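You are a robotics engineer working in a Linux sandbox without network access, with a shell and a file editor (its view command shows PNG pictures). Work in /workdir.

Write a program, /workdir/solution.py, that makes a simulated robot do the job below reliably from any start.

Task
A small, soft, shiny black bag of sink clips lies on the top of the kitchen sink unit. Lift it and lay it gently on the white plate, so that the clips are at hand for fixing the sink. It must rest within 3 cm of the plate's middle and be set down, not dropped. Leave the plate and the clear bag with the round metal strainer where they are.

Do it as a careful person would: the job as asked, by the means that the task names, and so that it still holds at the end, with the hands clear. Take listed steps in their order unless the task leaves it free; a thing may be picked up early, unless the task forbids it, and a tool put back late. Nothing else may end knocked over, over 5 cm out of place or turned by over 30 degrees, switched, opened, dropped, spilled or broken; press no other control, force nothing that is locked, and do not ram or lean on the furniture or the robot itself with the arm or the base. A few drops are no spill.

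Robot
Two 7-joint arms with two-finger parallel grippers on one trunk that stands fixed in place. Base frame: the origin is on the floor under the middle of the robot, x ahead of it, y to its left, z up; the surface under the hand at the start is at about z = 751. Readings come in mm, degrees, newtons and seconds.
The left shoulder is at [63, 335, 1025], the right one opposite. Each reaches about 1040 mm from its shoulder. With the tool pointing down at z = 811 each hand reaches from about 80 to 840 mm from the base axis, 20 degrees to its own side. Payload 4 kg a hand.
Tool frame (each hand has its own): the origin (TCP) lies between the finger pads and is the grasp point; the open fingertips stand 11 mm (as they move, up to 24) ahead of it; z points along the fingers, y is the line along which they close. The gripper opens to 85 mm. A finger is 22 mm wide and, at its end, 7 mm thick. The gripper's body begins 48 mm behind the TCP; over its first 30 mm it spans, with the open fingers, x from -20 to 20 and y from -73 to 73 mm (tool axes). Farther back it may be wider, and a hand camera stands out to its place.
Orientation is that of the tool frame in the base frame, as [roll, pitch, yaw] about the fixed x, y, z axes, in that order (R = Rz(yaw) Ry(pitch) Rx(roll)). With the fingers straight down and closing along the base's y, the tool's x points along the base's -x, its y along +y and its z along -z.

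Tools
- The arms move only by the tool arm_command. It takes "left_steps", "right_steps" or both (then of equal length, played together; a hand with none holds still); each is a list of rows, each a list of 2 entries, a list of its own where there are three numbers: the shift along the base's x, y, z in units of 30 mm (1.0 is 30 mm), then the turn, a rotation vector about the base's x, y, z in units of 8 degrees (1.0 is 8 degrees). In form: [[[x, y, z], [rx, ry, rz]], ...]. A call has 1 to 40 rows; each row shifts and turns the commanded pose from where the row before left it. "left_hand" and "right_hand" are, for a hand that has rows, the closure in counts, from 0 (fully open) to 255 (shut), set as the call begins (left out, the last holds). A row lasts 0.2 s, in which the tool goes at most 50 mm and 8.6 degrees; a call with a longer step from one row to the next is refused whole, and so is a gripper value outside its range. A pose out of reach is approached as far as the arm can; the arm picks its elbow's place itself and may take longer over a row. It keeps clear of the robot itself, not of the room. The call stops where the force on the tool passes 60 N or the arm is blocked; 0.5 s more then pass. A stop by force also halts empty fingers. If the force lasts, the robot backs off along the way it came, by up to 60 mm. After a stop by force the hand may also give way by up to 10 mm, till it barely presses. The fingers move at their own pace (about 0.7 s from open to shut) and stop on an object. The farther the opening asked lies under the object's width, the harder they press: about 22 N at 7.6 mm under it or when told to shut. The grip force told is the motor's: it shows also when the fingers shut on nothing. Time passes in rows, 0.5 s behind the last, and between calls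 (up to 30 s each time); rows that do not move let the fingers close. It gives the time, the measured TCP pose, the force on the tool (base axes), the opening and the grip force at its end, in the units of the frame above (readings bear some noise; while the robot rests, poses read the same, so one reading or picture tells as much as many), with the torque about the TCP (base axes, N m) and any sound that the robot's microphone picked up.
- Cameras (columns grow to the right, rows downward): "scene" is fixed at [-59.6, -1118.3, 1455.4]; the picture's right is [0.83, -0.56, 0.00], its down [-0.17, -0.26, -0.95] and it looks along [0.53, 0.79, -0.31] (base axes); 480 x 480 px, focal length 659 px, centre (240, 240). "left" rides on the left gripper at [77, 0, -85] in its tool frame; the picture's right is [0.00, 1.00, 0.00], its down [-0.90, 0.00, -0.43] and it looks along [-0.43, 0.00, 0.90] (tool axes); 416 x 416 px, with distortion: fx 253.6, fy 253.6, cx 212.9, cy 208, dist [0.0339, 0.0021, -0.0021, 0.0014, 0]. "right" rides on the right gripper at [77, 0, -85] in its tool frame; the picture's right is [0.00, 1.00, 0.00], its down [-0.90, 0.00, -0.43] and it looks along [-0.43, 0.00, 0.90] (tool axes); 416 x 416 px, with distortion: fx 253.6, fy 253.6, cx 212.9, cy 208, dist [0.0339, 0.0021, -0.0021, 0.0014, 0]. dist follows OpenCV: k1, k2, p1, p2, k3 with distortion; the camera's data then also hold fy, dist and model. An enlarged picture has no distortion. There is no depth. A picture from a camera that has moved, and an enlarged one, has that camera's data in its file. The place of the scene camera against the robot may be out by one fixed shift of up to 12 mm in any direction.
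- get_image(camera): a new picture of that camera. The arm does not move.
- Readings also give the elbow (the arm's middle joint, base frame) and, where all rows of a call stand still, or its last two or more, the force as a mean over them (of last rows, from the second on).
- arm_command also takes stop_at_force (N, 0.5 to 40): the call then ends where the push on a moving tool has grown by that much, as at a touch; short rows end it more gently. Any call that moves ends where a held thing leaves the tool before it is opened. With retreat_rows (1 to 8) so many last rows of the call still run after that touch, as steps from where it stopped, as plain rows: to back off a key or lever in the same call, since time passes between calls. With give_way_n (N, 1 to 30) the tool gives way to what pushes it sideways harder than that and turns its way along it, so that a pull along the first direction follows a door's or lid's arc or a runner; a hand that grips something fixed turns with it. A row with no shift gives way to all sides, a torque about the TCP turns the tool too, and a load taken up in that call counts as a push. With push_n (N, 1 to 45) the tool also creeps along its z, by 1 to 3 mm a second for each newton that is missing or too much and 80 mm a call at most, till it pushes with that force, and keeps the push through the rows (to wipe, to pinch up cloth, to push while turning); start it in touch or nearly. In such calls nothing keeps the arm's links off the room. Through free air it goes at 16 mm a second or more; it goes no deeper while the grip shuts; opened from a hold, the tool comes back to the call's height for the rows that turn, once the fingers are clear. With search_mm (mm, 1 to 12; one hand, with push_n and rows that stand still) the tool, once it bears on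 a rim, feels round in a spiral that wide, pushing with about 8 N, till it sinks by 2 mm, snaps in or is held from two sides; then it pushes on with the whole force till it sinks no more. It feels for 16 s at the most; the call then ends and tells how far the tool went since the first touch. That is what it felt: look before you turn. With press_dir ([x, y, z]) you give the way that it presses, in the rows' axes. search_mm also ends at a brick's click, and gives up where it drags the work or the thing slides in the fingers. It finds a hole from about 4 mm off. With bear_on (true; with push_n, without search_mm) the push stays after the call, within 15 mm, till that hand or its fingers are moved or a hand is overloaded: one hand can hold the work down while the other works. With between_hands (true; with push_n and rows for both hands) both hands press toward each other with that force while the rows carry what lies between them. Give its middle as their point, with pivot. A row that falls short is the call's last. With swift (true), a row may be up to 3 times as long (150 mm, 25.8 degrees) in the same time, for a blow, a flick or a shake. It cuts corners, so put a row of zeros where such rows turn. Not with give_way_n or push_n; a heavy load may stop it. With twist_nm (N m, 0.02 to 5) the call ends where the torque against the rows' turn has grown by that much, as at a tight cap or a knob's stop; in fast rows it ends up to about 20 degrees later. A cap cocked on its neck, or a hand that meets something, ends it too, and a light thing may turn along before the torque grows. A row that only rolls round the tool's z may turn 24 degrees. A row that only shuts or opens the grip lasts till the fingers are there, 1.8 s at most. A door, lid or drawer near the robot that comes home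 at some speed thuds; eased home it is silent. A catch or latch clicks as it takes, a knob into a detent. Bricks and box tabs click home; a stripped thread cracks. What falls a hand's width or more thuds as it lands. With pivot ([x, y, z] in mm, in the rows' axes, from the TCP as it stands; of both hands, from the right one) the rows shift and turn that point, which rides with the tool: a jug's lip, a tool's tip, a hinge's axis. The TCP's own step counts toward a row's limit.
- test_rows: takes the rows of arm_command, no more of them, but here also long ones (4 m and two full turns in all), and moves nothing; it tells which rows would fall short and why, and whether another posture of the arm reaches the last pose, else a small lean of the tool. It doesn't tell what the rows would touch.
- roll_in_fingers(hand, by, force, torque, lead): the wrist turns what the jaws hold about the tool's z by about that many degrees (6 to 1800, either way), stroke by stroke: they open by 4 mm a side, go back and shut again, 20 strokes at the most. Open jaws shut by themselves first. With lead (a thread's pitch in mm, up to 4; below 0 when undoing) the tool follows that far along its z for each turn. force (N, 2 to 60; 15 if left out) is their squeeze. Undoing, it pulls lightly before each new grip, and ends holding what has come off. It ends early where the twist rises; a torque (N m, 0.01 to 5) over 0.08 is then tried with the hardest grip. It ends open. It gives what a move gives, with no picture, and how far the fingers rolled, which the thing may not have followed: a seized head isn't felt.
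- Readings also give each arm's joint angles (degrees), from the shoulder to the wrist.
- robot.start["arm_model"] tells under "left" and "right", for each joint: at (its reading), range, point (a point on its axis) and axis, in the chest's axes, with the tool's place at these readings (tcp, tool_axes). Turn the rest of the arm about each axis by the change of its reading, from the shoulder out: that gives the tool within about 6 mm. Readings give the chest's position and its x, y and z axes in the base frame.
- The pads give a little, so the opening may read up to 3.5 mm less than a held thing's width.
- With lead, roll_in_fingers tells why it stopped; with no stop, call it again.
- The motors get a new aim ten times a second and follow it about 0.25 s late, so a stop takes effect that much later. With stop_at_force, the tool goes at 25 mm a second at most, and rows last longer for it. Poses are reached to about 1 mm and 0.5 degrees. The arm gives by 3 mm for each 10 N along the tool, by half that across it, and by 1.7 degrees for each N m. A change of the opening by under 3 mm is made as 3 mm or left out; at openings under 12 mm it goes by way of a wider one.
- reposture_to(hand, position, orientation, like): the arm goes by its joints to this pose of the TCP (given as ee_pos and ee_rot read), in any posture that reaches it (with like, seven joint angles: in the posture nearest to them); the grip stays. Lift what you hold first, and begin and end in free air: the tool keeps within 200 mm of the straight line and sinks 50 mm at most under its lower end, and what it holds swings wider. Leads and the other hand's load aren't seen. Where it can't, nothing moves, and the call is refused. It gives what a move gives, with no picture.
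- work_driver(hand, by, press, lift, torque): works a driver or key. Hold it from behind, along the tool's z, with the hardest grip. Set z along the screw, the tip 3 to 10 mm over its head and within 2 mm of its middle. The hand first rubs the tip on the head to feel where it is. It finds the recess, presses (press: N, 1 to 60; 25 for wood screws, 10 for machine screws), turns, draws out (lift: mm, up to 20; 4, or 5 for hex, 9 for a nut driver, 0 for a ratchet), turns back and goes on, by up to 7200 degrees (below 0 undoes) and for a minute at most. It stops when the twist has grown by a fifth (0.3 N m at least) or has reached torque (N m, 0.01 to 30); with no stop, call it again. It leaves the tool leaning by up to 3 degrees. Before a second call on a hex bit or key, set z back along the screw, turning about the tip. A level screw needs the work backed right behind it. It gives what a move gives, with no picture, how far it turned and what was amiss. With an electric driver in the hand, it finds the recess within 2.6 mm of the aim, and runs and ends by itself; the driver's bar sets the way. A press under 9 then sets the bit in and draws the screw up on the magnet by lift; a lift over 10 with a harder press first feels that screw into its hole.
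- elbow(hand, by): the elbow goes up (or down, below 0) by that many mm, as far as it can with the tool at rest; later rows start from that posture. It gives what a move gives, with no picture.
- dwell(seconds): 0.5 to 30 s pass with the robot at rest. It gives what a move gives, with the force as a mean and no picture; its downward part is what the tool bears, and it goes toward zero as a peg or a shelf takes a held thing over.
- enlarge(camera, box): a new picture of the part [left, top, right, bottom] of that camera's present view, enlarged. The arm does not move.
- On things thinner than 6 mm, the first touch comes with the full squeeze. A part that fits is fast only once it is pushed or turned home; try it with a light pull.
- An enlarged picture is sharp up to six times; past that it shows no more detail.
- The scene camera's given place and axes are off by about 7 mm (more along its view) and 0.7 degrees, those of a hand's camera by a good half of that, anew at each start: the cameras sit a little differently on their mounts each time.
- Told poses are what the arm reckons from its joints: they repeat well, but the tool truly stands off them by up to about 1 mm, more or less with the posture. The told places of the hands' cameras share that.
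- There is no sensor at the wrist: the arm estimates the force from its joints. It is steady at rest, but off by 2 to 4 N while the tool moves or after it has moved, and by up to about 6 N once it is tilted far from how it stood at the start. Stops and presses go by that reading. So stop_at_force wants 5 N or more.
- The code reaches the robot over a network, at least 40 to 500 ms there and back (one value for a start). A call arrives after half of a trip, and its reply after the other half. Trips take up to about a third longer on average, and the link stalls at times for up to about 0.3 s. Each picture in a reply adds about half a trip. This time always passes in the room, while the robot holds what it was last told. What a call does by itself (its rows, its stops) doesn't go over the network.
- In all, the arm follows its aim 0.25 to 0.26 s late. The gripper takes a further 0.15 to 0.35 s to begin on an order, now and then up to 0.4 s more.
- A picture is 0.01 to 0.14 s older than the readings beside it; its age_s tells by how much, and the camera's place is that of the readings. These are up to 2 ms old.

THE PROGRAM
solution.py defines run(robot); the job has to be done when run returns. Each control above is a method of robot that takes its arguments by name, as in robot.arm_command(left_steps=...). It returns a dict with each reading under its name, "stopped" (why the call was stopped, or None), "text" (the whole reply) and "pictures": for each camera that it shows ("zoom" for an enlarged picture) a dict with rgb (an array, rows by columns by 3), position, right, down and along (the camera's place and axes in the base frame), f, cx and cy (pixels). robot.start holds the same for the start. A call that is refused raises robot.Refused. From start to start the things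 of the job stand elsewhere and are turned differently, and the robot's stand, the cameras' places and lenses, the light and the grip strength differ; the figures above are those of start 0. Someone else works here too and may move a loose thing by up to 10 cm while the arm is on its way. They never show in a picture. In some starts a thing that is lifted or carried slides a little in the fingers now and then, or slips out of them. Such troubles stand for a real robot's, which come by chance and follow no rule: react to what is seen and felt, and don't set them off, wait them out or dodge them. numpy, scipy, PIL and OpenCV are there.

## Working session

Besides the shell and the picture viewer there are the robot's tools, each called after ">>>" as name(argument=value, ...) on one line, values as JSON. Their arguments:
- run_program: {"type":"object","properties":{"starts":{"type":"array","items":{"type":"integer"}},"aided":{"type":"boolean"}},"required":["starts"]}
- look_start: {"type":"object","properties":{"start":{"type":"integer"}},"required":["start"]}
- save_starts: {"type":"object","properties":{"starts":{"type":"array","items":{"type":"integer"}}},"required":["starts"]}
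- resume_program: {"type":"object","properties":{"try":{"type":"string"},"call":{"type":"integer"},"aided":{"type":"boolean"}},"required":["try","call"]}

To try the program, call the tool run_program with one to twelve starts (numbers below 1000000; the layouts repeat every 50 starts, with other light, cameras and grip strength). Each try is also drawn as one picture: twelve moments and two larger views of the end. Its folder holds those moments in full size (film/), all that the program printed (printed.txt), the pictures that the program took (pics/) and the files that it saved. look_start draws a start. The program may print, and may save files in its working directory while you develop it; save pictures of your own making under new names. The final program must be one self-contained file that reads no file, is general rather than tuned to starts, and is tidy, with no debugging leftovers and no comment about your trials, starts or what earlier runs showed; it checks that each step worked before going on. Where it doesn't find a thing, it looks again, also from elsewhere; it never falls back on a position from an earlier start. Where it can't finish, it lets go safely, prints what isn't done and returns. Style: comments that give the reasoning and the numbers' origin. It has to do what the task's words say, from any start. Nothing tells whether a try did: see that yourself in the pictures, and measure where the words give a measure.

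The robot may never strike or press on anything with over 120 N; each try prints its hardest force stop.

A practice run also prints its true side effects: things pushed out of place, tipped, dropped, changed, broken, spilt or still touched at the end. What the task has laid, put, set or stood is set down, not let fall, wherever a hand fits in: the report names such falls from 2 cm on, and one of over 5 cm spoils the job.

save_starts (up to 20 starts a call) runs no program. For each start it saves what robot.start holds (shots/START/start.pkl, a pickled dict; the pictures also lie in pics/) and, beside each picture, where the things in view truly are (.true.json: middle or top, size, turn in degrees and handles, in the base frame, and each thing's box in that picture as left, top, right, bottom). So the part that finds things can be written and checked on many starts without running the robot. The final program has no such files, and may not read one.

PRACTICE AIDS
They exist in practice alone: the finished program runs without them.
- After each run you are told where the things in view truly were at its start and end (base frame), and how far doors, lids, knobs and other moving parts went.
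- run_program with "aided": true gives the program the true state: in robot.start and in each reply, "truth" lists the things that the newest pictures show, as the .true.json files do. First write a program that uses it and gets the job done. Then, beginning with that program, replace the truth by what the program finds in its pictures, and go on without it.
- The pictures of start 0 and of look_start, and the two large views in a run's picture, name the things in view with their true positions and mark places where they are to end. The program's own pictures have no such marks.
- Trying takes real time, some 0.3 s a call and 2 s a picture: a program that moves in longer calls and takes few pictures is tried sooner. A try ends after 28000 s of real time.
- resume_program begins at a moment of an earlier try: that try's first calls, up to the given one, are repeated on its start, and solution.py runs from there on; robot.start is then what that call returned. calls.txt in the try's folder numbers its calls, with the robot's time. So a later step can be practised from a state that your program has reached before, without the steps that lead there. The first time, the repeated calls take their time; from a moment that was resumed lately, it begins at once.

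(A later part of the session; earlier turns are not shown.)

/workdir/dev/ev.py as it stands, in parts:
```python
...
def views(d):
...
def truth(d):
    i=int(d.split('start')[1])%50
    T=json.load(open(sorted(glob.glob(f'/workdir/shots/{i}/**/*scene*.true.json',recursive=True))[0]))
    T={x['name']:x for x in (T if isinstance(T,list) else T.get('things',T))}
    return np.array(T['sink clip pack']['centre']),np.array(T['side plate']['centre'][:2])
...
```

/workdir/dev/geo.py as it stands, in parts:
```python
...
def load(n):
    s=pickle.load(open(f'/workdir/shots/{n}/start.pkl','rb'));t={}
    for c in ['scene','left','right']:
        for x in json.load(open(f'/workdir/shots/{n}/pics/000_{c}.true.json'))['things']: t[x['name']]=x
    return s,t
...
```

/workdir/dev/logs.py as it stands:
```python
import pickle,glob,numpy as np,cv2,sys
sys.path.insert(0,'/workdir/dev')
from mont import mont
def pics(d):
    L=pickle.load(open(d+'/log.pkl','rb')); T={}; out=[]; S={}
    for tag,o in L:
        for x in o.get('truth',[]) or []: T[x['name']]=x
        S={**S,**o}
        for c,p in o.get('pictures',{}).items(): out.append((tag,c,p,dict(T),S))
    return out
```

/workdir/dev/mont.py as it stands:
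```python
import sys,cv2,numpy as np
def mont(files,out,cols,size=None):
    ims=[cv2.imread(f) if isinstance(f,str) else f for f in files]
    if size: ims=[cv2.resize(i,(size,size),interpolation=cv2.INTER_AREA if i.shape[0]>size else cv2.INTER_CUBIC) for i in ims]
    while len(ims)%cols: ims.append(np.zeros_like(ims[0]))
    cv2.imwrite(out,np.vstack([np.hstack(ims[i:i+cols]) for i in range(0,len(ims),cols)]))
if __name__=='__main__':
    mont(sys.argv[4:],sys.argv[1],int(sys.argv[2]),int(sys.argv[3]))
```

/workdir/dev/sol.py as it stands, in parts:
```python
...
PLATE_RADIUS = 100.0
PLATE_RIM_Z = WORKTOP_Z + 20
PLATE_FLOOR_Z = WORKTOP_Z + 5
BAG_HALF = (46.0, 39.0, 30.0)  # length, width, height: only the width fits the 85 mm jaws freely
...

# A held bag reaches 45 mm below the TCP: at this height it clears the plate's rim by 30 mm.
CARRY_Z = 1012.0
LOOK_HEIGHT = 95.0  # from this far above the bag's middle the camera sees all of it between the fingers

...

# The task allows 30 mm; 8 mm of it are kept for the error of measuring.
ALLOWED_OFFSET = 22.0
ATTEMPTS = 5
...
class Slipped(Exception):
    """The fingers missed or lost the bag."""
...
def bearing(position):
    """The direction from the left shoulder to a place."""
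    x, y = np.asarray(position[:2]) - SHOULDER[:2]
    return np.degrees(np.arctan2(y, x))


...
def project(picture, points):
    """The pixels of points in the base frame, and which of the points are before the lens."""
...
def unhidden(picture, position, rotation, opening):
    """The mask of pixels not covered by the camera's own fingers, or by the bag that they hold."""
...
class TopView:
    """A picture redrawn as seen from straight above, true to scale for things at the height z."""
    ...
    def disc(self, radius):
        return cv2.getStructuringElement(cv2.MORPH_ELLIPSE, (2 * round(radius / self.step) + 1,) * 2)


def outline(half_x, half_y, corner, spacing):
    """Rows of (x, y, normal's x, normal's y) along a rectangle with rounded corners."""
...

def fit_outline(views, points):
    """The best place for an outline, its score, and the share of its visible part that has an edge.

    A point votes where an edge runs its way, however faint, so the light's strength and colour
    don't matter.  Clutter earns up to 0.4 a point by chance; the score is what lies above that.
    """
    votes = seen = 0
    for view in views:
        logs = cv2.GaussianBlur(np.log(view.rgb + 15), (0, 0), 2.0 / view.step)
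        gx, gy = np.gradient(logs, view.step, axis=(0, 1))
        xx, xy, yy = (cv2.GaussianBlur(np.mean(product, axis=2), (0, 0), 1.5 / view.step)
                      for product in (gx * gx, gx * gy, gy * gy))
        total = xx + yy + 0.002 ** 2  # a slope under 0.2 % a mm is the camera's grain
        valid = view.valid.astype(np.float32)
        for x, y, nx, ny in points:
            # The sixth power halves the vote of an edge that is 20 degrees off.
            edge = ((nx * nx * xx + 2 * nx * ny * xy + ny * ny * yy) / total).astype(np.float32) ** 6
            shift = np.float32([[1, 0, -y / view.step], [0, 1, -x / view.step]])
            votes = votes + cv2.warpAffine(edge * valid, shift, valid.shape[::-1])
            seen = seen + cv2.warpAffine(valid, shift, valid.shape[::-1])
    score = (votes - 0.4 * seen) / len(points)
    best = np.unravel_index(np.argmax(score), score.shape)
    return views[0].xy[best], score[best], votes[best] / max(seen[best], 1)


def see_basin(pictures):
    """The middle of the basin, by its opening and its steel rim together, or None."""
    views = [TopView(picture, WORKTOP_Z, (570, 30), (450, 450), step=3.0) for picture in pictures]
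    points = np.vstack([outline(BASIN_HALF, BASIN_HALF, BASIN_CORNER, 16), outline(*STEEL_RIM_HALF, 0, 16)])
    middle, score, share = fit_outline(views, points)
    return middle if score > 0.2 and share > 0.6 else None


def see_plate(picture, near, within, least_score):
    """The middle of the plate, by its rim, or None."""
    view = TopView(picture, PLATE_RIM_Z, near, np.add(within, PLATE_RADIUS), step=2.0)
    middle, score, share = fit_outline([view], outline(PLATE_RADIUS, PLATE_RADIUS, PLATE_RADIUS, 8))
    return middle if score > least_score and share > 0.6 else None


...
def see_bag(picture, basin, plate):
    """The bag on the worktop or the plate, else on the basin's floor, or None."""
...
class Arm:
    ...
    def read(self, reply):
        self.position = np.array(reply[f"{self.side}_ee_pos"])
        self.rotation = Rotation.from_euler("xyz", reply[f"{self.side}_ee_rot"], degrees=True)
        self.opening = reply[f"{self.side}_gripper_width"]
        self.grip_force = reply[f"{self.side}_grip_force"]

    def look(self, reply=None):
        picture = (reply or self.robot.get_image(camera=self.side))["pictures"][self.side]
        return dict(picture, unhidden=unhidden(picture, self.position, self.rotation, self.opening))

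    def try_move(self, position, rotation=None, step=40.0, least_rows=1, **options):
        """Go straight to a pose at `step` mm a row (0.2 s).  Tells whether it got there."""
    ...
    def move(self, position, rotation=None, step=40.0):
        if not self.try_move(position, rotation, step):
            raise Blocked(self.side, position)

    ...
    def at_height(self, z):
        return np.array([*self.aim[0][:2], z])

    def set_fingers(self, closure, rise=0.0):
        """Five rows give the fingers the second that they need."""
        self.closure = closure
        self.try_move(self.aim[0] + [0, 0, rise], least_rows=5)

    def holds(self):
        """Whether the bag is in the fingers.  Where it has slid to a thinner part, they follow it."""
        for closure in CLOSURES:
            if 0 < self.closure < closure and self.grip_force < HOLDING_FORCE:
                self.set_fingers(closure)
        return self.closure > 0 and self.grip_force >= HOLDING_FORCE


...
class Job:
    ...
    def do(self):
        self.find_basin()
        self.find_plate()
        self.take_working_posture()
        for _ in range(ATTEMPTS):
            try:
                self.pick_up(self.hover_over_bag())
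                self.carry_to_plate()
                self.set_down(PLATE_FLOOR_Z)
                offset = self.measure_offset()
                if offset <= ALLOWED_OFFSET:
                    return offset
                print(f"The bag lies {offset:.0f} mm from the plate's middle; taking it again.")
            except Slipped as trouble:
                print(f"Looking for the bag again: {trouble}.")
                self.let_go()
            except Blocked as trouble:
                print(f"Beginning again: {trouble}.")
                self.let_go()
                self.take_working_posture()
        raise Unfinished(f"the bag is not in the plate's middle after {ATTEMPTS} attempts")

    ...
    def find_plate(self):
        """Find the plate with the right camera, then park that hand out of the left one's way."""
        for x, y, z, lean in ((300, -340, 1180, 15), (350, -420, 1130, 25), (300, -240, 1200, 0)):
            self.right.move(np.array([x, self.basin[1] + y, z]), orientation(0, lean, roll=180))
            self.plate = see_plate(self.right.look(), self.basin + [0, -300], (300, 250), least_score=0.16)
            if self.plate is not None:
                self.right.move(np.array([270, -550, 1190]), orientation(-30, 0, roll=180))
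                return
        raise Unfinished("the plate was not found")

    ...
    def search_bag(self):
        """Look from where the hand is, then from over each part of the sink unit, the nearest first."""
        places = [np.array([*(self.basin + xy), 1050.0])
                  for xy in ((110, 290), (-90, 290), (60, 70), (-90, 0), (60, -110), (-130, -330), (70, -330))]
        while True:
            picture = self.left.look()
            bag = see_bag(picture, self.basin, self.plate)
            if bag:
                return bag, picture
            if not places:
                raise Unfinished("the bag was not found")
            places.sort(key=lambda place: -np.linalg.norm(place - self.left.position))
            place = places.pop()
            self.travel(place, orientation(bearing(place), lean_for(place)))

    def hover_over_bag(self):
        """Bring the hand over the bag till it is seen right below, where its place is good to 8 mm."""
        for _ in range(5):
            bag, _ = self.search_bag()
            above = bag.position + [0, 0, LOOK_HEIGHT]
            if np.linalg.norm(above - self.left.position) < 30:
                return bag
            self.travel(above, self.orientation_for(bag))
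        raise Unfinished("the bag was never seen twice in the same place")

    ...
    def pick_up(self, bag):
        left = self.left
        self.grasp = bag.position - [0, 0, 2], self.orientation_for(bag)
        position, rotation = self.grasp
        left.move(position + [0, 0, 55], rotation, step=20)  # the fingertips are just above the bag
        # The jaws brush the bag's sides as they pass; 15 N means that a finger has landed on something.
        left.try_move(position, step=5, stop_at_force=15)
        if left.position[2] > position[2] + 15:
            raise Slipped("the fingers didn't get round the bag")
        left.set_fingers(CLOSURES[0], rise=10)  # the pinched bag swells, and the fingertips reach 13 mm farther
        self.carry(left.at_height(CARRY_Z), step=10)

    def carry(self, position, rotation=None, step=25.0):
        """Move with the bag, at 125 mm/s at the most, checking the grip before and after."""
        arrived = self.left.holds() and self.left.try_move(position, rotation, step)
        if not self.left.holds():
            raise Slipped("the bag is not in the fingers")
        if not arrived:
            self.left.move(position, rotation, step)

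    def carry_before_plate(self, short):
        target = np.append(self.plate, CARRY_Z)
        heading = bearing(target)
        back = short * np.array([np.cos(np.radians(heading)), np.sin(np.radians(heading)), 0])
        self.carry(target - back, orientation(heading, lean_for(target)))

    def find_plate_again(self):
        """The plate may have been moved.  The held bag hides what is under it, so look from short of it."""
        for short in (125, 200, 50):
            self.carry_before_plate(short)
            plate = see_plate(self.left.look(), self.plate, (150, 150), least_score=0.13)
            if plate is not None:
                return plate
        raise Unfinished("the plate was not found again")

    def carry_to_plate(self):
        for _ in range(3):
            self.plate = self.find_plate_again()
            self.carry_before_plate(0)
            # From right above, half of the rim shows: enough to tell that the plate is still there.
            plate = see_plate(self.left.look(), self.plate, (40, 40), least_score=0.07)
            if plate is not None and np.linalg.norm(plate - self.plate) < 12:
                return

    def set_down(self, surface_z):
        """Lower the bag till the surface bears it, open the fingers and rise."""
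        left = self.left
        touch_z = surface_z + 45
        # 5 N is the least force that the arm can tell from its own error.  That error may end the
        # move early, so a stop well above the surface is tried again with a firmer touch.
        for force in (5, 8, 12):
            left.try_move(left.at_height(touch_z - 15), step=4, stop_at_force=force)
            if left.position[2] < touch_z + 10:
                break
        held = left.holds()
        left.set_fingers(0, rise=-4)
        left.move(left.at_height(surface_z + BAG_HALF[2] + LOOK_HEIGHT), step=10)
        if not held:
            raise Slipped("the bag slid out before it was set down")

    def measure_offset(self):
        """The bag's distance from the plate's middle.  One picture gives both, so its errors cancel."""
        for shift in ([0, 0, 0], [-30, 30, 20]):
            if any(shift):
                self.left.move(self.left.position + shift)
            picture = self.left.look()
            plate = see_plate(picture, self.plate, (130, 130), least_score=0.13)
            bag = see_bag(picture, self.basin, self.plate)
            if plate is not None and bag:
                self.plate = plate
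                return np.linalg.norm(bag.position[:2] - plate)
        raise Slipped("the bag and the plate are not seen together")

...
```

```bash
cd /workdir; cat runs/008_start309/printed.txt; cat runs/008_start309/calls.txt | cut -c1-150 | head -40; cat > dev/ends.py <<'E'
END={200:(598,-343),205:(665,-319),210:(352,-223),216:(628,-268),218:(563,-300),212:(628,-298),
301:(410,-302),302:(465,-357),303:(434,-278),304:(461,-306),306:(543,-331),307:(483,-306),308:(480,-325),309:(493,-319),311:(330,-285),313:(522,-300),314:(582,-327),315:(469,-281)}
E
cat > dev/t7.py <<'E'
from ev import *; from ends import END
np.set_printoptions(suppress=True,precision=1,linewidth=200,floatmode='fixed',sign=' ')
rows=[];ims=[]
for d in sorted(glob.glob('runs/00[78]_*')):
    n=int(d.split('start')[1]); b,pl=truth(d); e=np.array(END[n]); V=views(d); L=pickle.load(open(d+'/log.pkl','rb'))
    B=b[:2]-[674,297]+[561,-18]
    i,c,p,S=V[-1]; h=np.radians(bearing(pl)); M=np.array([[np.cos(h),np.sin(h)],[-np.sin(h),np.cos(h)]])
    g=[o for n_,k,o in L if k.get('stop_at_force')==15][0]; h0=np.radians(-10); M0=np.array([[np.cos(h0),np.sin(h0)],[-np.sin(h0),np.cos(h0)]])
    t=[o for n_,k,o in L if k.get('stop_at_force')==5][0]; tcp=np.array(S['left_ee_pos'][:2])
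    q=see_plate(p,pl,(130,130),.1); r=see_bag(p,B,pl)
    row=np.r_[M0@(g['left_ee_pos'][:2]-b[:2]),M@(tcp-pl),M@(e-tcp),M@(e-pl),M@(q-pl),M@(r.position[:2]-e),M@(r.position[:2]-q-e+pl),t['left_ee_pos'][2]-900]; rows.append(row); print(n,row)
    im=p['rgb'][...,::-1].copy()
    for X,col in((np.r_[e,948],(0,255,0)),(r.position,(0,0,255))): cv2.circle(im,tuple(project(p,X)[0].round().astype(int)),3,col,-1)
    ims.append(im[110:410,60:360])
print('   grasp-bag   tcp-plate   bag-tcp   bag-plate  platevis  bagvis  relerr');print(np.mean(rows,0)); print(np.std(rows,0)); mont(ims,'dev/m1.png',6,300)
E
python3 dev/t7.py
```

```text
Done: the bag lies 6 mm from the plate's middle.
1 2.3 s arm_command
2 2.4 s get_image
3 4.7 s arm_command
4 6.0 s arm_command
5 11.4 s reposture_to
6 11.5 s get_image
7 14.5 s arm_command
8 14.6 s get_image
9 16.3 s arm_command
10 19.2 s arm_command
11 21.6 s arm_command
12 23.4 s arm_command
13 29.1 s arm_command
14 29.2 s get_image
15 31.3 s arm_command
16 31.4 s get_image
17 35.0 s arm_command
18 37.2 s arm_command
19 39.7 s arm_command
20 39.9 s get_image
21 41.5 s arm_command
200 [ 5.1  3.3  6.8 -0.7  1.1 -0.5  8.0 -1.2  5.6  0.7  2.4  8.7 -3.2  8.1 69.1]
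205 [ 0.5 -2.1 -1.6  0.5  4.5 -3.2  2.9 -2.7  0.0  0.0  0.1  6.0  0.1  6.0 69.3]
210 [ 4.8  2.2  1.2 -2.0 -0.4 -0.7  0.8 -2.7  1.8 -0.9 -1.1  4.6 -2.9  5.5 69.3]
212 [ 4.4  1.6  1.1 -0.2  0.2  1.7  1.3  1.5  2.8  0.2 -1.5  5.5 -4.3  5.4 68.6]
216 [ 8.1  0.3 -0.4 -0.7 -2.4  0.6 -2.8 -0.1  1.5 -1.4  1.1  6.5 -0.3  7.8 68.3]
218 [ 1.0 -0.7 -1.9  1.3  2.3  0.9  0.4  2.2 -1.6  1.2 -6.5  8.7 -5.0  7.4 68.4]
301 [-1.9 -0.1 -4.5 -1.8  6.7  1.7  2.2 -0.1 -3.7 -2.6 -5.0  4.6 -1.3  7.1 68.8]
302 [ 7.8  0.8  4.0 -1.3 -1.8  1.1  2.2 -0.1  3.5 -2.0  1.4  4.9 -2.1  7.0 68.7]
303 [  1.6  -4.2   0.4  -8.2  -0.1  -2.6   0.3 -10.8   1.3  -5.5  -2.6  -2.3  -3.9   3.2  73.5]
304 [ 3.4 -2.0  4.0 -4.4 -0.6 -1.3  3.5 -5.7  5.1 -3.2 -0.2  1.2 -5.3  4.4 67.4]
306 [ 0.7  3.4 -5.7  0.5  3.0  2.6 -2.7  3.1  0.0  0.0 -1.4  9.3 -1.4  9.3 67.8]
307 [ 1.4 -0.7 -9.2 -0.1  2.2 -1.3 -6.9 -1.4 -3.9 -2.2 -3.2  4.9  0.7  7.1 67.6]
308 [-0.5  4.7  7.2  1.0  2.7 -0.2 10.0  0.8  3.2  5.1  0.5  9.6 -2.7  4.5 70.1]
309 [ 8.1 -3.1 13.7 -6.3 -0.4 -2.6 13.3 -8.9 10.0 -6.7  4.7  1.8 -5.2  8.5 68.7]
311 [ 2.8  5.5 -2.9  1.3  0.9  1.7 -2.0  3.0  0.8  1.8 -3.1  8.1 -3.9  6.2 71.5]
313 [ 3.6  6.0  2.7  5.1 -1.1  2.4  1.6  7.4  0.7  4.4 -2.4  7.9 -3.1  3.4 69.0]
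314 [ 2.7  5.6 -0.8  1.5  1.8  1.5  1.1  3.0  2.8  0.3 -1.9  9.2 -4.7  8.8 67.5]
315 [ 2.7  4.6 -5.9  5.1  2.5  0.7 -3.4  5.8 -3.9  4.9 -5.1 11.0 -1.1  6.1 66.6]
   grasp-bag   tcp-plate   bag-tcp   bag-plate  platevis  bagvis  relerr
[ 3.1  1.4  0.5 -0.5  1.2  0.1  1.7 -0.4  1.4 -0.3 -1.3  6.1 -2.8  6.4 68.9]
[ 2.8  3.1  5.3  3.3  2.2  1.7  4.7  4.5  3.4  3.1  2.7  3.3  1.8  1.7  1.5]
```

View /workdir/dev/m1.png

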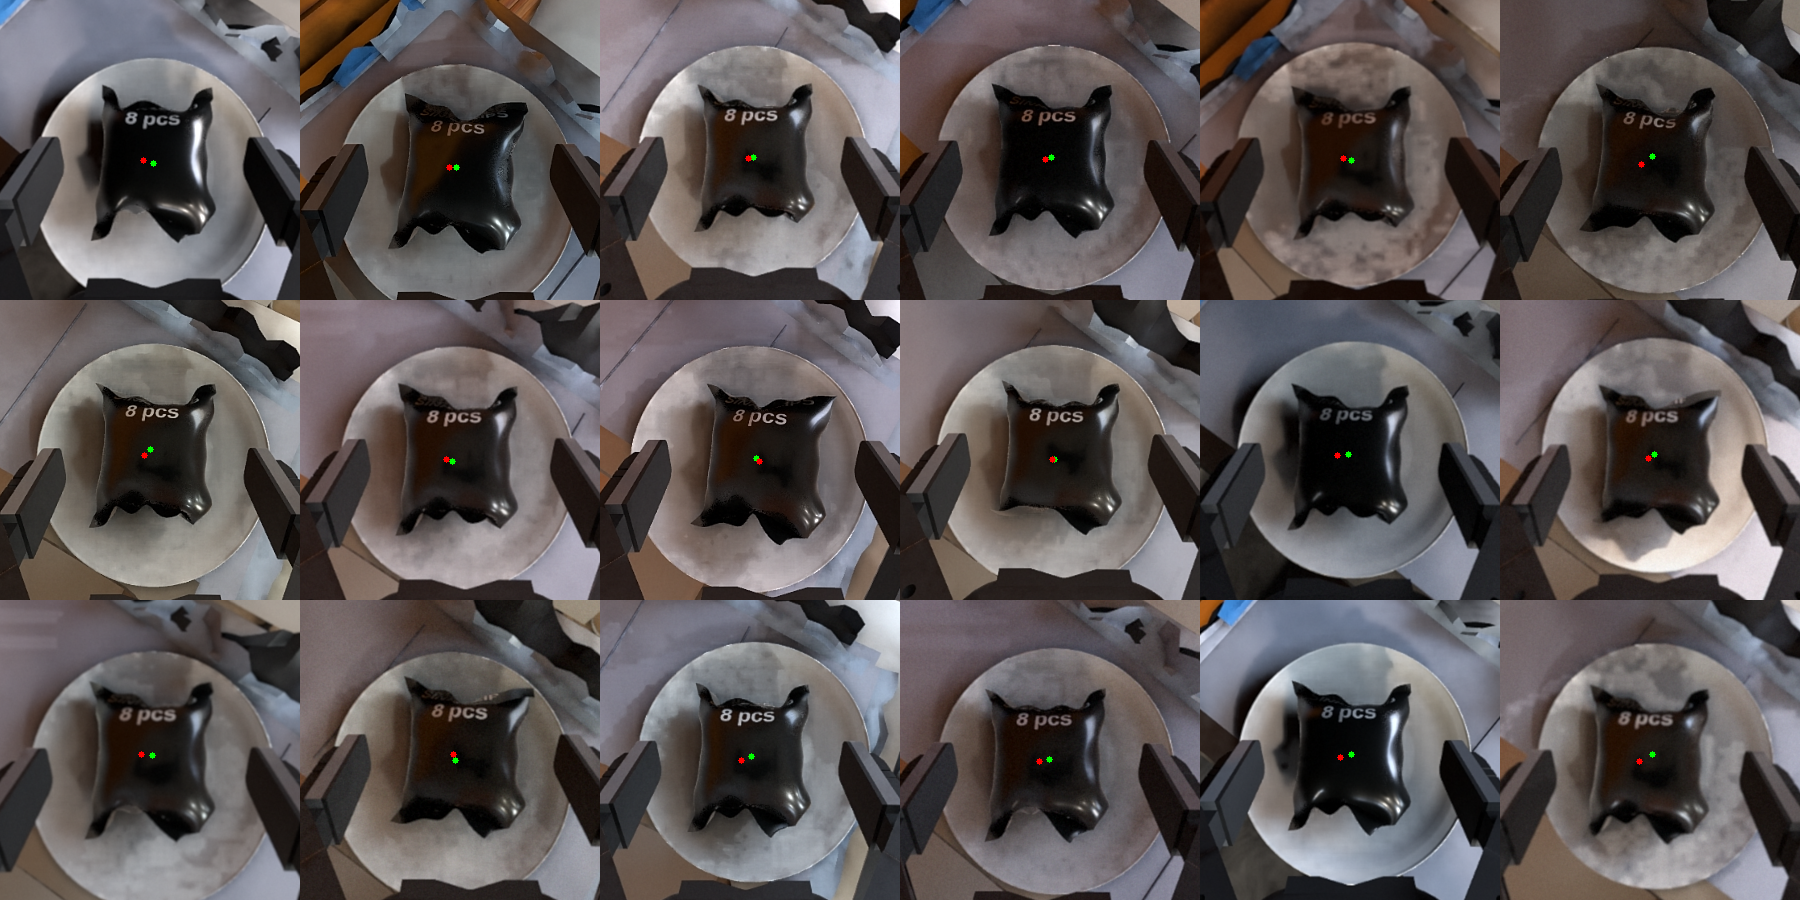

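```bash
cd /workdir; cat > dev/t8.py <<'E'
from ev import *; from ends import END
import sol
from logs import pics
np.set_printoptions(suppress=True,precision=1,linewidth=200,floatmode='fixed',sign=' ')
D=[]
for d in sorted(glob.glob('runs/00[78]_*')):
    n=int(d.split('start')[1]); b,pl=truth(d); V=views(d); B=b[:2]-[674,297]+[561,-18]
    D.append(('hover',[v for v in V if v[0]==8][0][2],B,pl,b[:2],-10,0)); p=V[-1][2]
    D.append(('up',p,B,pl,np.array(END[n]),bearing(pl),see_plate(p,pl,(130,130),.1)-pl))
for d in sorted(glob.glob('runs/006_*')):
    P=pics(d); B=np.array(P[0][3]['sink clip pack']['centre'][:2])-[674,297]+[561,-18]
    for tag,c,p,T,o in P:
        if tag=='hover':
            p=dict(p,unhidden=unhidden(p,np.array(o['left_ee_pos']),Rotation.from_euler('xyz',o['left_ee_rot'],degrees=True),85))
            D.append(('odd',p,B,np.array(T['side plate']['centre'][:2]),np.array(T['sink clip pack']['centre'][:2]),0,0))
C=[]
def grab(view,plain,allowed):
    r=orig(view,plain,allowed)
    if r and view.z>900: C.append((view,plain&view.valid,r))
    return r
orig=sol.fit_bag; sol.fit_bag=grab; E=[]
for x in D:
    C.clear(); sol.see_bag(*x[1:4])
    if C: E.append((x,C[0]))
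for frac in (None,.5,.4,.3):
  for op,gl in ((15,8),(10,8),(15,12),(20,12)):
    res={}
    for (tag,p,B,pl,t,h,off),(view,plain,r) in E:
        shade=cv2.morphologyEx(cv2.GaussianBlur(np.log(view.rgb[...,1]+10),(0,0),1.),cv2.MORPH_OPEN,view.disc(gl))
        dist=np.linalg.norm(view.xy-r.position[:2],axis=-1); ref=np.percentile(shade[plain],65); ins=np.median(shade[dist<30])
        thr=ref-.6 if frac is None else ins+frac*(ref-ins)
        body=(cv2.morphologyEx(((shade<thr)&plain).astype('uint8'),cv2.MORPH_OPEN,view.disc(op))>0)&(dist<80)
        h=np.radians(h); M=np.array([[np.cos(h),np.sin(h)],[-np.sin(h),np.cos(h)]])
        res.setdefault(tag,[]).append(M@(view.xy[body].mean(0)-t-off))
    print(frac,op,gl,*[f'{k} {np.mean(v,0)} {np.std(v,0)} {np.linalg.norm(v,axis=1).max():.0f} |' for k,v in res.items()])
neg={}
for d in sorted(glob.glob('runs/00[78]_*')):
    b,pl=truth(d)
    for i,c,p,S in views(d):
        if i==0 or (c=='left' and S['left_ee_pos'][1]>200): continue
        tag=c+('open' if S[c+'_gripper_width']>70 else 'near' if np.linalg.norm(S[c+'_ee_pos'][:2]-pl)<40 else 'far')
        v=TopView(p,PLATE_RIM_Z,pl,(250,250),2.); o=outline(100,100,100,8); t=fit_outline([v],o)
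        v.valid&=abs(np.linalg.norm(v.xy-t[0],axis=-1)-97)>12; f=fit_outline([v],o)
        neg.setdefault(tag,[]).append([t[1],t[2],f[1],f[2]])
np.set_printoptions(precision=2)
for k,v in neg.items(): print(k,np.min(v,0),np.max(v,0))
E
python3 dev/t8.py
```

```text
None 15 8 hover [ 3.2  1.5] [ 2.8  2.9] 9 | up [-2.8  6.4] [ 1.7  1.8] 10 | odd [ 5.0 -0.6] [ 4.0  4.9] 17 |
None 10 8 hover [ 4.7 -0.1] [ 3.1  2.8] 12 | up [-2.8  6.0] [ 2.2  2.0] 10 | odd [ 4.8 -1.2] [ 4.1  4.8] 18 |
None 15 12 hover [ 2.0  1.7] [ 2.7  2.5] 8 | up [-3.0  5.6] [ 1.9  2.2] 10 | odd [ 3.4 -0.1] [ 4.5  5.3] 16 |
None 20 12 hover [ 0.2  3.2] [ 2.5  2.7] 8 | up [-2.8  6.0] [ 1.9  2.2] 10 | odd [ 3.4  0.4] [ 4.6  5.4] 15 |
0.5 15 8 hover [ 3.5  0.8] [ 3.0  3.6] 9 | up [-2.3  6.3] [ 1.8  2.7] 13 | odd [ 5.2 -0.7] [ 3.9  4.5] 15 |
0.5 10 8 hover [ 4.4 -0.2] [ 3.0  3.4] 11 | up [-2.7  5.9] [ 2.0  2.8] 12 | odd [ 5.1 -1.3] [ 4.2  4.4] 17 |
0.5 15 12 hover [ 2.1  1.8] [ 2.9  2.9] 8 | up [-2.9  5.2] [ 2.1  3.1] 13 | odd [ 3.7  0.1] [ 4.6  4.8] 15 |
0.5 20 12 hover [ 0.2  3.5] [ 2.6  2.9] 8 | up [-2.5  5.6] [ 2.1  3.2] 14 | odd [ 3.6  0.7] [ 4.9  5.0] 15 |
0.4 15 8 hover [ 3.5  2.3] [ 2.4  3.2] 9 | up [-2.3  5.3] [ 2.4  3.6] 14 | odd [ 5.7 -0.3] [ 4.4  4.4] 19 |
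0.4 10 8 hover [ 4.9  0.6] [ 2.6  3.4] 12 | up [-2.9  5.0] [ 2.7  3.6] 14 | odd [ 5.9 -1.1] [ 4.3  4.3] 18 |
0.4 15 12 hover [ 2.5  2.7] [ 2.4  3.0] 8 | up [-3.0  4.7] [ 2.4  3.7] 13 | odd [ 4.2  0.5] [ 4.5  4.9] 14 |
0.4 20 12 hover [ 1.0  3.7] [ 2.4  3.0] 9 | up [-3.0  4.7] [ 3.0  4.0] 14 | odd [ 3.9  0.8] [ 4.7  5.1] 16 |
0.3 15 8 hover [ 6.8  3.0] [ 3.5  3.1] 14 | up [-2.1  6.0] [ 2.9  3.4] 13 | odd [ 7.7 -1.2] [ 4.9  4.7] 21 |
0.3 10 8 hover [ 7.1  0.9] [ 3.3  3.4] 15 | up [-2.7  5.5] [ 2.8  3.7] 13 | odd [ 7.9 -1.9] [ 4.8  4.7] 22 |
0.3 15 12 hover [ 4.0  1.6] [ 3.1  4.4] 12 | up [-2.4  5.8] [ 3.0  3.7] 14 | odd [ 5.6 -0.5] [ 4.6  5.4] 18 |
0.3 20 12 hover [ nan  nan] [ nan  nan] nan | up [-3.3  5.6] [ 4.3  4.0] 14 | odd [ 5.3 -0.0] [ 4.8  5.5] 19 |
rightopen [ 0.45  0.85  0.04  0.49] [ 0.54  0.94  0.11  0.82]
leftfar [ 0.20  0.77  0.03  0.46] [ 0.35  0.92  0.08  0.85]
leftnear [ 0.12  0.70  0.03  0.51] [ 0.24  0.90  0.06  0.84]
leftopen [ 0.18  0.74  0.03  0.51] [ 0.27  0.90  0.07  0.80]/workdir/dev/t8.py:34: RuntimeWarning: Mean of empty slice.
  res.setdefault(tag,[]).append(M@(view.xy[body].mean(0)-t-off))
numpy/_core/_methods.py:136: RuntimeWarning: invalid value encountered in divide
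  ret = um.true_divide(
```

```bash
cd /workdir; python3 - <<'E'
s=open('dev/sol.py').read()
def rep(a,b):
    global s
    assert s.count(a)==1,(s.count(a),a); s=s.replace(a,b)
rep('''# The task allows 30 mm; 8 mm of it are kept for the error of measuring.
ALLOWED_OFFSET = 22.0''','''# The task allows 30 mm; 10 mm of it are kept for the error of measuring a soft thing's middle.
ALLOWED_OFFSET = 20.0''')
rep('''"""The best place for an outline, its score, and the share of its visible part that has an edge.
''','''"""The best place for an outline, or None if it scores under `least_score`.
''')
rep("def fit_outline(views, points):","def fit_outline(views, points, least_score):")
rep('''    return views[0].xy[best], score[best], votes[best] / max(seen[best], 1)''','''    return views[0].xy[best] if score[best] >= least_score else None''')
rep('''    middle, score, share = fit_outline(views, points)
    return middle if score > 0.2 and share > 0.6 else None''','''    return fit_outline(views, points, least_score=0.2)''')
rep('''def see_plate(picture, near, within, least_score):
    """The middle of the plate, by its rim, or None."""''','''def see_plate(picture, near, within=(150, 150), least_score=0.1):
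    """The middle of the plate, by its rim, or None.

    A whole rim scores about 0.5 and half a rim 0.15, clutter 0.1 in a wide view and 0.07 in a close one.
    """''')
rep('''    middle, score, share = fit_outline([view], outline(PLATE_RADIUS, PLATE_RADIUS, PLATE_RADIUS, 8))
    return middle if score > least_score and share > 0.6 else None''','''    return fit_outline([view], outline(PLATE_RADIUS, PLATE_RADIUS, PLATE_RADIUS, 8), least_score)''')
rep("(300, 250), least_score=0.16)","(300, 250), least_score=0.18)")
rep("see_plate(self.left.look(), self.plate, (150, 150), least_score=0.13)","see_plate(self.left.look(), self.plate)")
rep('''            # From right above, half of the rim shows: enough to tell that the plate is still there.
            plate = see_plate(self.left.look(), self.plate, (40, 40), least_score=0.07)
            if plate is not None and np.linalg.norm(plate - self.plate) < 12:
                return
''','''            # From right above only half of the rim shows, but the camera's tilt error counts least.
            plate = see_plate(self.left.look(), self.plate)
            if plate is not None and np.linalg.norm(plate - self.plate) < 15:
                self.plate = plate
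                self.carry_before_plate(0)
                return
''')
rep("see_plate(picture, self.plate, (130, 130), least_score=0.13)","see_plate(picture, self.plate)")
a=s.index("    def set_down"); b=s.index("    def measure_offset")
s=s[:a]+'''    def set_down(self):
        """Lower the bag till the plate bears it, open the fingers and rise."""
        left = self.left
        touch_z = PLATE_FLOOR_Z + BAG_HANG
        # 5 N is the least force that the arm can tell from its own error.  That error may end the
        # move early, so a stop well above the plate is tried again with a firmer touch.
        for force in (5, 7, 9):
            left.try_move(left.at_height(touch_z - 15), step=4, stop_at_force=force)
            if not left.holds():
                raise Slipped("it slid out before it was set down")
            if left.position[2] < touch_z + 12:
                break
        left.set_fingers(0, rise=-4)  # the bag flattens as it is let go, and the hand follows it
        left.move(left.at_height(PLATE_FLOOR_Z + BAG_HALF[2] + LOOK_HEIGHT), step=10)

'''+s[b:]
rep("self.set_down(PLATE_FLOOR_Z)","self.set_down()")
rep('''# A held bag reaches 45 mm below the TCP: at this height it clears the plate's rim by 30 mm.
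CARRY_Z = 1012.0
''','''BAG_HANG = 45.0  # a pinched bag reaches this far below the TCP
CARRY_Z = PLATE_RIM_Z + BAG_HANG + 30  # low, so that a bag that slips has not far to fall
''')
rep('"the bag is not in the fingers"','"it is not in the fingers"')
rep('''"the fingers didn't get round the bag"''','''"the fingers didn't get round it"''')
rep('"the bag and the plate are not seen together"','"it is not seen with the plate"')
rep('''15 N means that a finger has landed on something.''','''10 N means that a finger has landed on something.''')
rep("stop_at_force=15","stop_at_force=10")
rep('''            picture = self.left.look()
            bag = see_bag(picture, self.basin, self.plate)
            if bag:
                return bag, picture
''','''            bag = see_bag(self.left.look(), self.basin, self.plate)
            if bag:
                return bag
''')
rep("bag, _ = self.search_bag()","bag = self.search_bag()")
open('dev/sol.py','w').write(s)
E
cat > dev/fault.py <<'E'


# ---- development wrapper: logs every call and injects one fault
import pickle as _pk
_run = run
class _Log:
    def __init__(s, r):
        s.r = r; s.start = r.start; s.Refused = r.Refused; s.log = [('start', {}, r.start)]
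        s.rng = np.random.default_rng(int(abs(r.start['left_ee_pos'][0] * 1000 + r.start['right_ee_pos'][1] * 10)))
        s.kind = s.rng.choice(KINDS); s.done = False; s.held = False; s.last = r.start
        a = s.rng.uniform(0, 2 * np.pi); s.off = s.rng.uniform(30, 95) * np.array([np.cos(a), np.sin(a), 0])
        if s.kind == 'bag': s.off = np.array([[70, 0, 0], [0, 35, 0], [0, -35, 0], [35, 0, 0], [-40, 0, 0], [45, 30, 0]][s.rng.integers(6)], float)
        s.frac = s.rng.uniform(0.05, 1)
        print('fault', s.kind, s.off.round() if s.kind in ('bag', 'plate', 'plate2') else round(s.frac, 2))
    def do(s, n, **k):
        o = getattr(s.r, n)(**k); s.log.append((n, k, o))
        if 'left_ee_pos' in o: s.last = o
        return o
    def __getattr__(s, n):
        def call(**k):
            rows = k.get('left_steps', [])
            if not s.done and k.get('left_hand') and (s.kind == 'slip' and len(rows) > 12 and 'stop_at_force' not in k
                                                      or s.kind == 'late' and 'stop_at_force' in k
                                                      or s.kind == 'lift' and s.held):
                s.done = True; m = max(1, int(len(rows) * s.frac * (0.5 if s.kind == 'late' else 1)))
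                s.do(n, **dict(k, left_steps=rows[:m]))
                s.do(n, left_steps=rows[:2] if s.kind == 'slip' else [[[0, 0, 0], [0, 0, 0]]] * 2, left_hand=0)
                s.do(n, left_steps=[[[0, 0, 0], [0, 0, 0]]] * 3, left_hand=0)
                o = s.do(n, left_steps=[[[0, 0, 0], [0, 0, 0]]] * 4, left_hand=k['left_hand'])
                return dict(o, stopped='the held thing left the tool')
            if k.get('left_hand'): s.held = True
            if 'stop_at_force' in k and (s.kind == 'bag' or s.kind == 'plate' and s.held): s.done = True
            o = s.do(n, **k)
            if n == 'get_image' and not s.done and (s.kind == 'bag' and k['camera'] == 'left' or s.kind == 'plate' and s.held
                                                    or s.kind == 'plate2' and k['camera'] == 'right'):
                c = k['camera']; p = o['pictures'][c]
                M = {'true': p['position'].copy()}
                o = dict(o, pictures={c: dict(p, position=p['position'] + s.off, shift=s.off)})
            return o
        return call
_unh = unhidden
def unhidden(picture, position, rotation, opening):
    return _unh(picture, position + picture.get('shift', 0), rotation, opening)
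def run(robot):
    L = _Log(robot)
    try: _run(L)
    finally: _pk.dump(L.log, open('log.pkl', 'wb'))
E
(cat dev/sol.py dev/fault.py; echo "KINDS=['slip']") > solution.py; python3 -c "import solution"
```

```text
(no output)
```

>>> run_program(starts=[400,402,405,410,411,416,418,419])

```text
start 400: the program ran to its end; ended at 38 s after 22 calls; force stops 0; side effects: none; picture: runs/009_start400/film.png
truly, at the start (base frame, mm): sink clip pack middle [674.0, 297.0, 947.0]; side plate middle [594.0, -336.0, 927.0], turned -128.0 degrees; strainer kit bag middle [420.0, 320.0, 935.0]; bagged sink strainer middle [420.0, 320.0, 928.0], turned -90.0 degrees
truly, at the end (base frame, mm): sink clip pack middle [629.0, 136.0, 787.0]; side plate middle [594.0, -336.0, 927.0], turned -128.0 degrees; strainer kit bag middle [420.0, 320.0, 935.0]; bagged sink strainer middle [420.0, 320.0, 928.0], turned -90.0 degrees
fault slip 0.12
Looking for the bag again: it is not in the fingers.
Not done: the bag is not laid on the plate, because the bag lies where the hand doesn't fit.

start 402: the program ran to its end; ended at 76 s after 38 calls; force stops 0; side effects: none; picture: runs/009_start402/film.png
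truly, at the start (base frame, mm): sink clip pack middle [624.0, 297.0, 947.0]; side plate middle [464.0, -355.0, 927.0], turned 165.0 degrees; strainer kit bag middle [370.0, 320.0, 935.0]; bagged sink strainer middle [370.0, 320.0, 928.0], turned -90.0 degrees
truly, at the end (base frame, mm): sink clip pack middle [472.0, -357.0, 949.0]; side plate middle [464.0, -355.0, 927.0], turned 165.0 degrees
fault slip 0.51
Looking for the bag again: it is not in the fingers.
Done: the bag lies 13 mm from the plate's middle.

start 405: the program ran to its end; ended at 42 s after 21 calls; force stops 0; side effects: none; picture: runs/009_start405/film.png
truly, at the start (base frame, mm): sink clip pack middle [674.0, 347.0, 947.0]; side plate middle [665.0, -315.0, 927.0], turned 65.0 degrees; strainer kit bag middle [420.0, 370.0, 935.0]; bagged sink strainer middle [420.0, 370.0, 928.0], turned -90.0 degrees
truly, at the end (base frame, mm): sink clip pack middle [640.0, 179.0, 773.0]; side plate middle [665.0, -315.0, 927.0], turned 65.0 degrees; strainer kit bag middle [420.0, 370.0, 935.0]; bagged sink strainer middle [420.0, 370.0, 928.0], turned -90.0 degrees
fault slip 0.09
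Looking for the bag again: it is not in the fingers.
Not done: the bag is not laid on the plate, because the bag lies where the hand doesn't fit.

start 410: the program ran to its end; ended at 48 s after 22 calls; force stops 0; side effects: none; picture: runs/009_start410/film.png
truly, at the start (base frame, mm): sink clip pack middle [624.0, 397.0, 947.0]; side plate middle [354.0, -221.0, 927.0], turned 8.0 degrees; strainer kit bag middle [370.0, 420.0, 935.0]; bagged sink strainer middle [370.0, 420.0, 928.0], turned -90.0 degrees
truly, at the end (base frame, mm): sink clip pack middle [335.0, -68.0, 790.0]; side plate middle [354.0, -221.0, 927.0], turned 8.0 degrees
fault slip 0.82
Looking for the bag again: it is not in the fingers.
Not done: the bag is not laid on the plate, because the bag lies where the hand doesn't fit.

start 411: the program ran to its end; ended at 37 s after 21 calls; force stops 0; side effects: none; picture: runs/009_start411/film.png
truly, at the start (base frame, mm): sink clip pack middle [624.0, 347.0, 947.0]; side plate middle [328.0, -288.0, 927.0], turned -57.0 degrees; strainer kit bag middle [370.0, 370.0, 935.0]; bagged sink strainer middle [370.0, 370.0, 928.0], turned -90.0 degrees
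truly, at the end (base frame, mm): sink clip pack middle [563.0, 188.0, 773.0]; side plate middle [328.0, -288.0, 927.0], turned -57.0 degrees; strainer kit bag middle [370.0, 370.0, 935.0]; bagged sink strainer middle [370.0, 370.0, 928.0], turned -90.0 degrees
fault slip 0.09
Looking for the bag again: it is not in the fingers.
Not done: the bag is not laid on the plate, because the bag lies where the hand doesn't fit.

start 416: the program ran to its end; ended at 75 s after 45 calls; force stops 0; side effects: none; picture: runs/009_start416/film.png
truly, at the start (base frame, mm): sink clip pack middle [624.0, 397.0, 947.0]; side plate middle [630.0, -270.0, 927.0], turned 175.0 degrees; strainer kit bag middle [370.0, 420.0, 935.0]; bagged sink strainer middle [370.0, 420.0, 928.0], turned -90.0 degrees
truly, at the end (base frame, mm): sink clip pack middle [629.0, -273.0, 956.0]; side plate middle [630.0, -270.0, 927.0], turned 175.0 degrees
fault slip 0.71
Looking for the bag again: it is not in the fingers.
Done: the bag lies 8 mm from the plate's middle.

start 418: the program ran to its end; ended at 78 s after 38 calls; force stops 0; side effects: none; picture: runs/009_start418/film.png
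truly, at the start (base frame, mm): sink clip pack middle [774.0, 347.0, 947.0]; side plate middle [561.0, -301.0, 927.0], turned 112.0 degrees; strainer kit bag middle [520.0, 370.0, 935.0]; bagged sink strainer middle [520.0, 370.0, 928.0], turned -90.0 degrees
truly, at the end (base frame, mm): sink clip pack middle [561.0, -300.0, 949.0]; side plate middle [561.0, -301.0, 927.0], turned 112.0 degrees
fault slip 0.62
Looking for the bag again: it is not in the fingers.
Done: the bag lies 8 mm from the plate's middle.

start 419: the program ran to its end; ended at 79 s after 39 calls; force stops 0; side effects: none; picture: runs/009_start419/film.png
truly, at the start (base frame, mm): sink clip pack middle [724.0, 297.0, 947.0]; side plate middle [404.0, -341.0, 927.0], turned -30.0 degrees; strainer kit bag middle [470.0, 320.0, 935.0]; bagged sink strainer middle [470.0, 320.0, 928.0], turned -90.0 degrees
truly, at the end (base frame, mm): sink clip pack middle [411.0, -351.0, 949.0]; side plate middle [404.0, -341.0, 927.0], turned -30.0 degrees
fault slip 0.49
Looking for the bag again: it is not in the fingers.
Done: the bag lies 14 mm from the plate's middle.
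```

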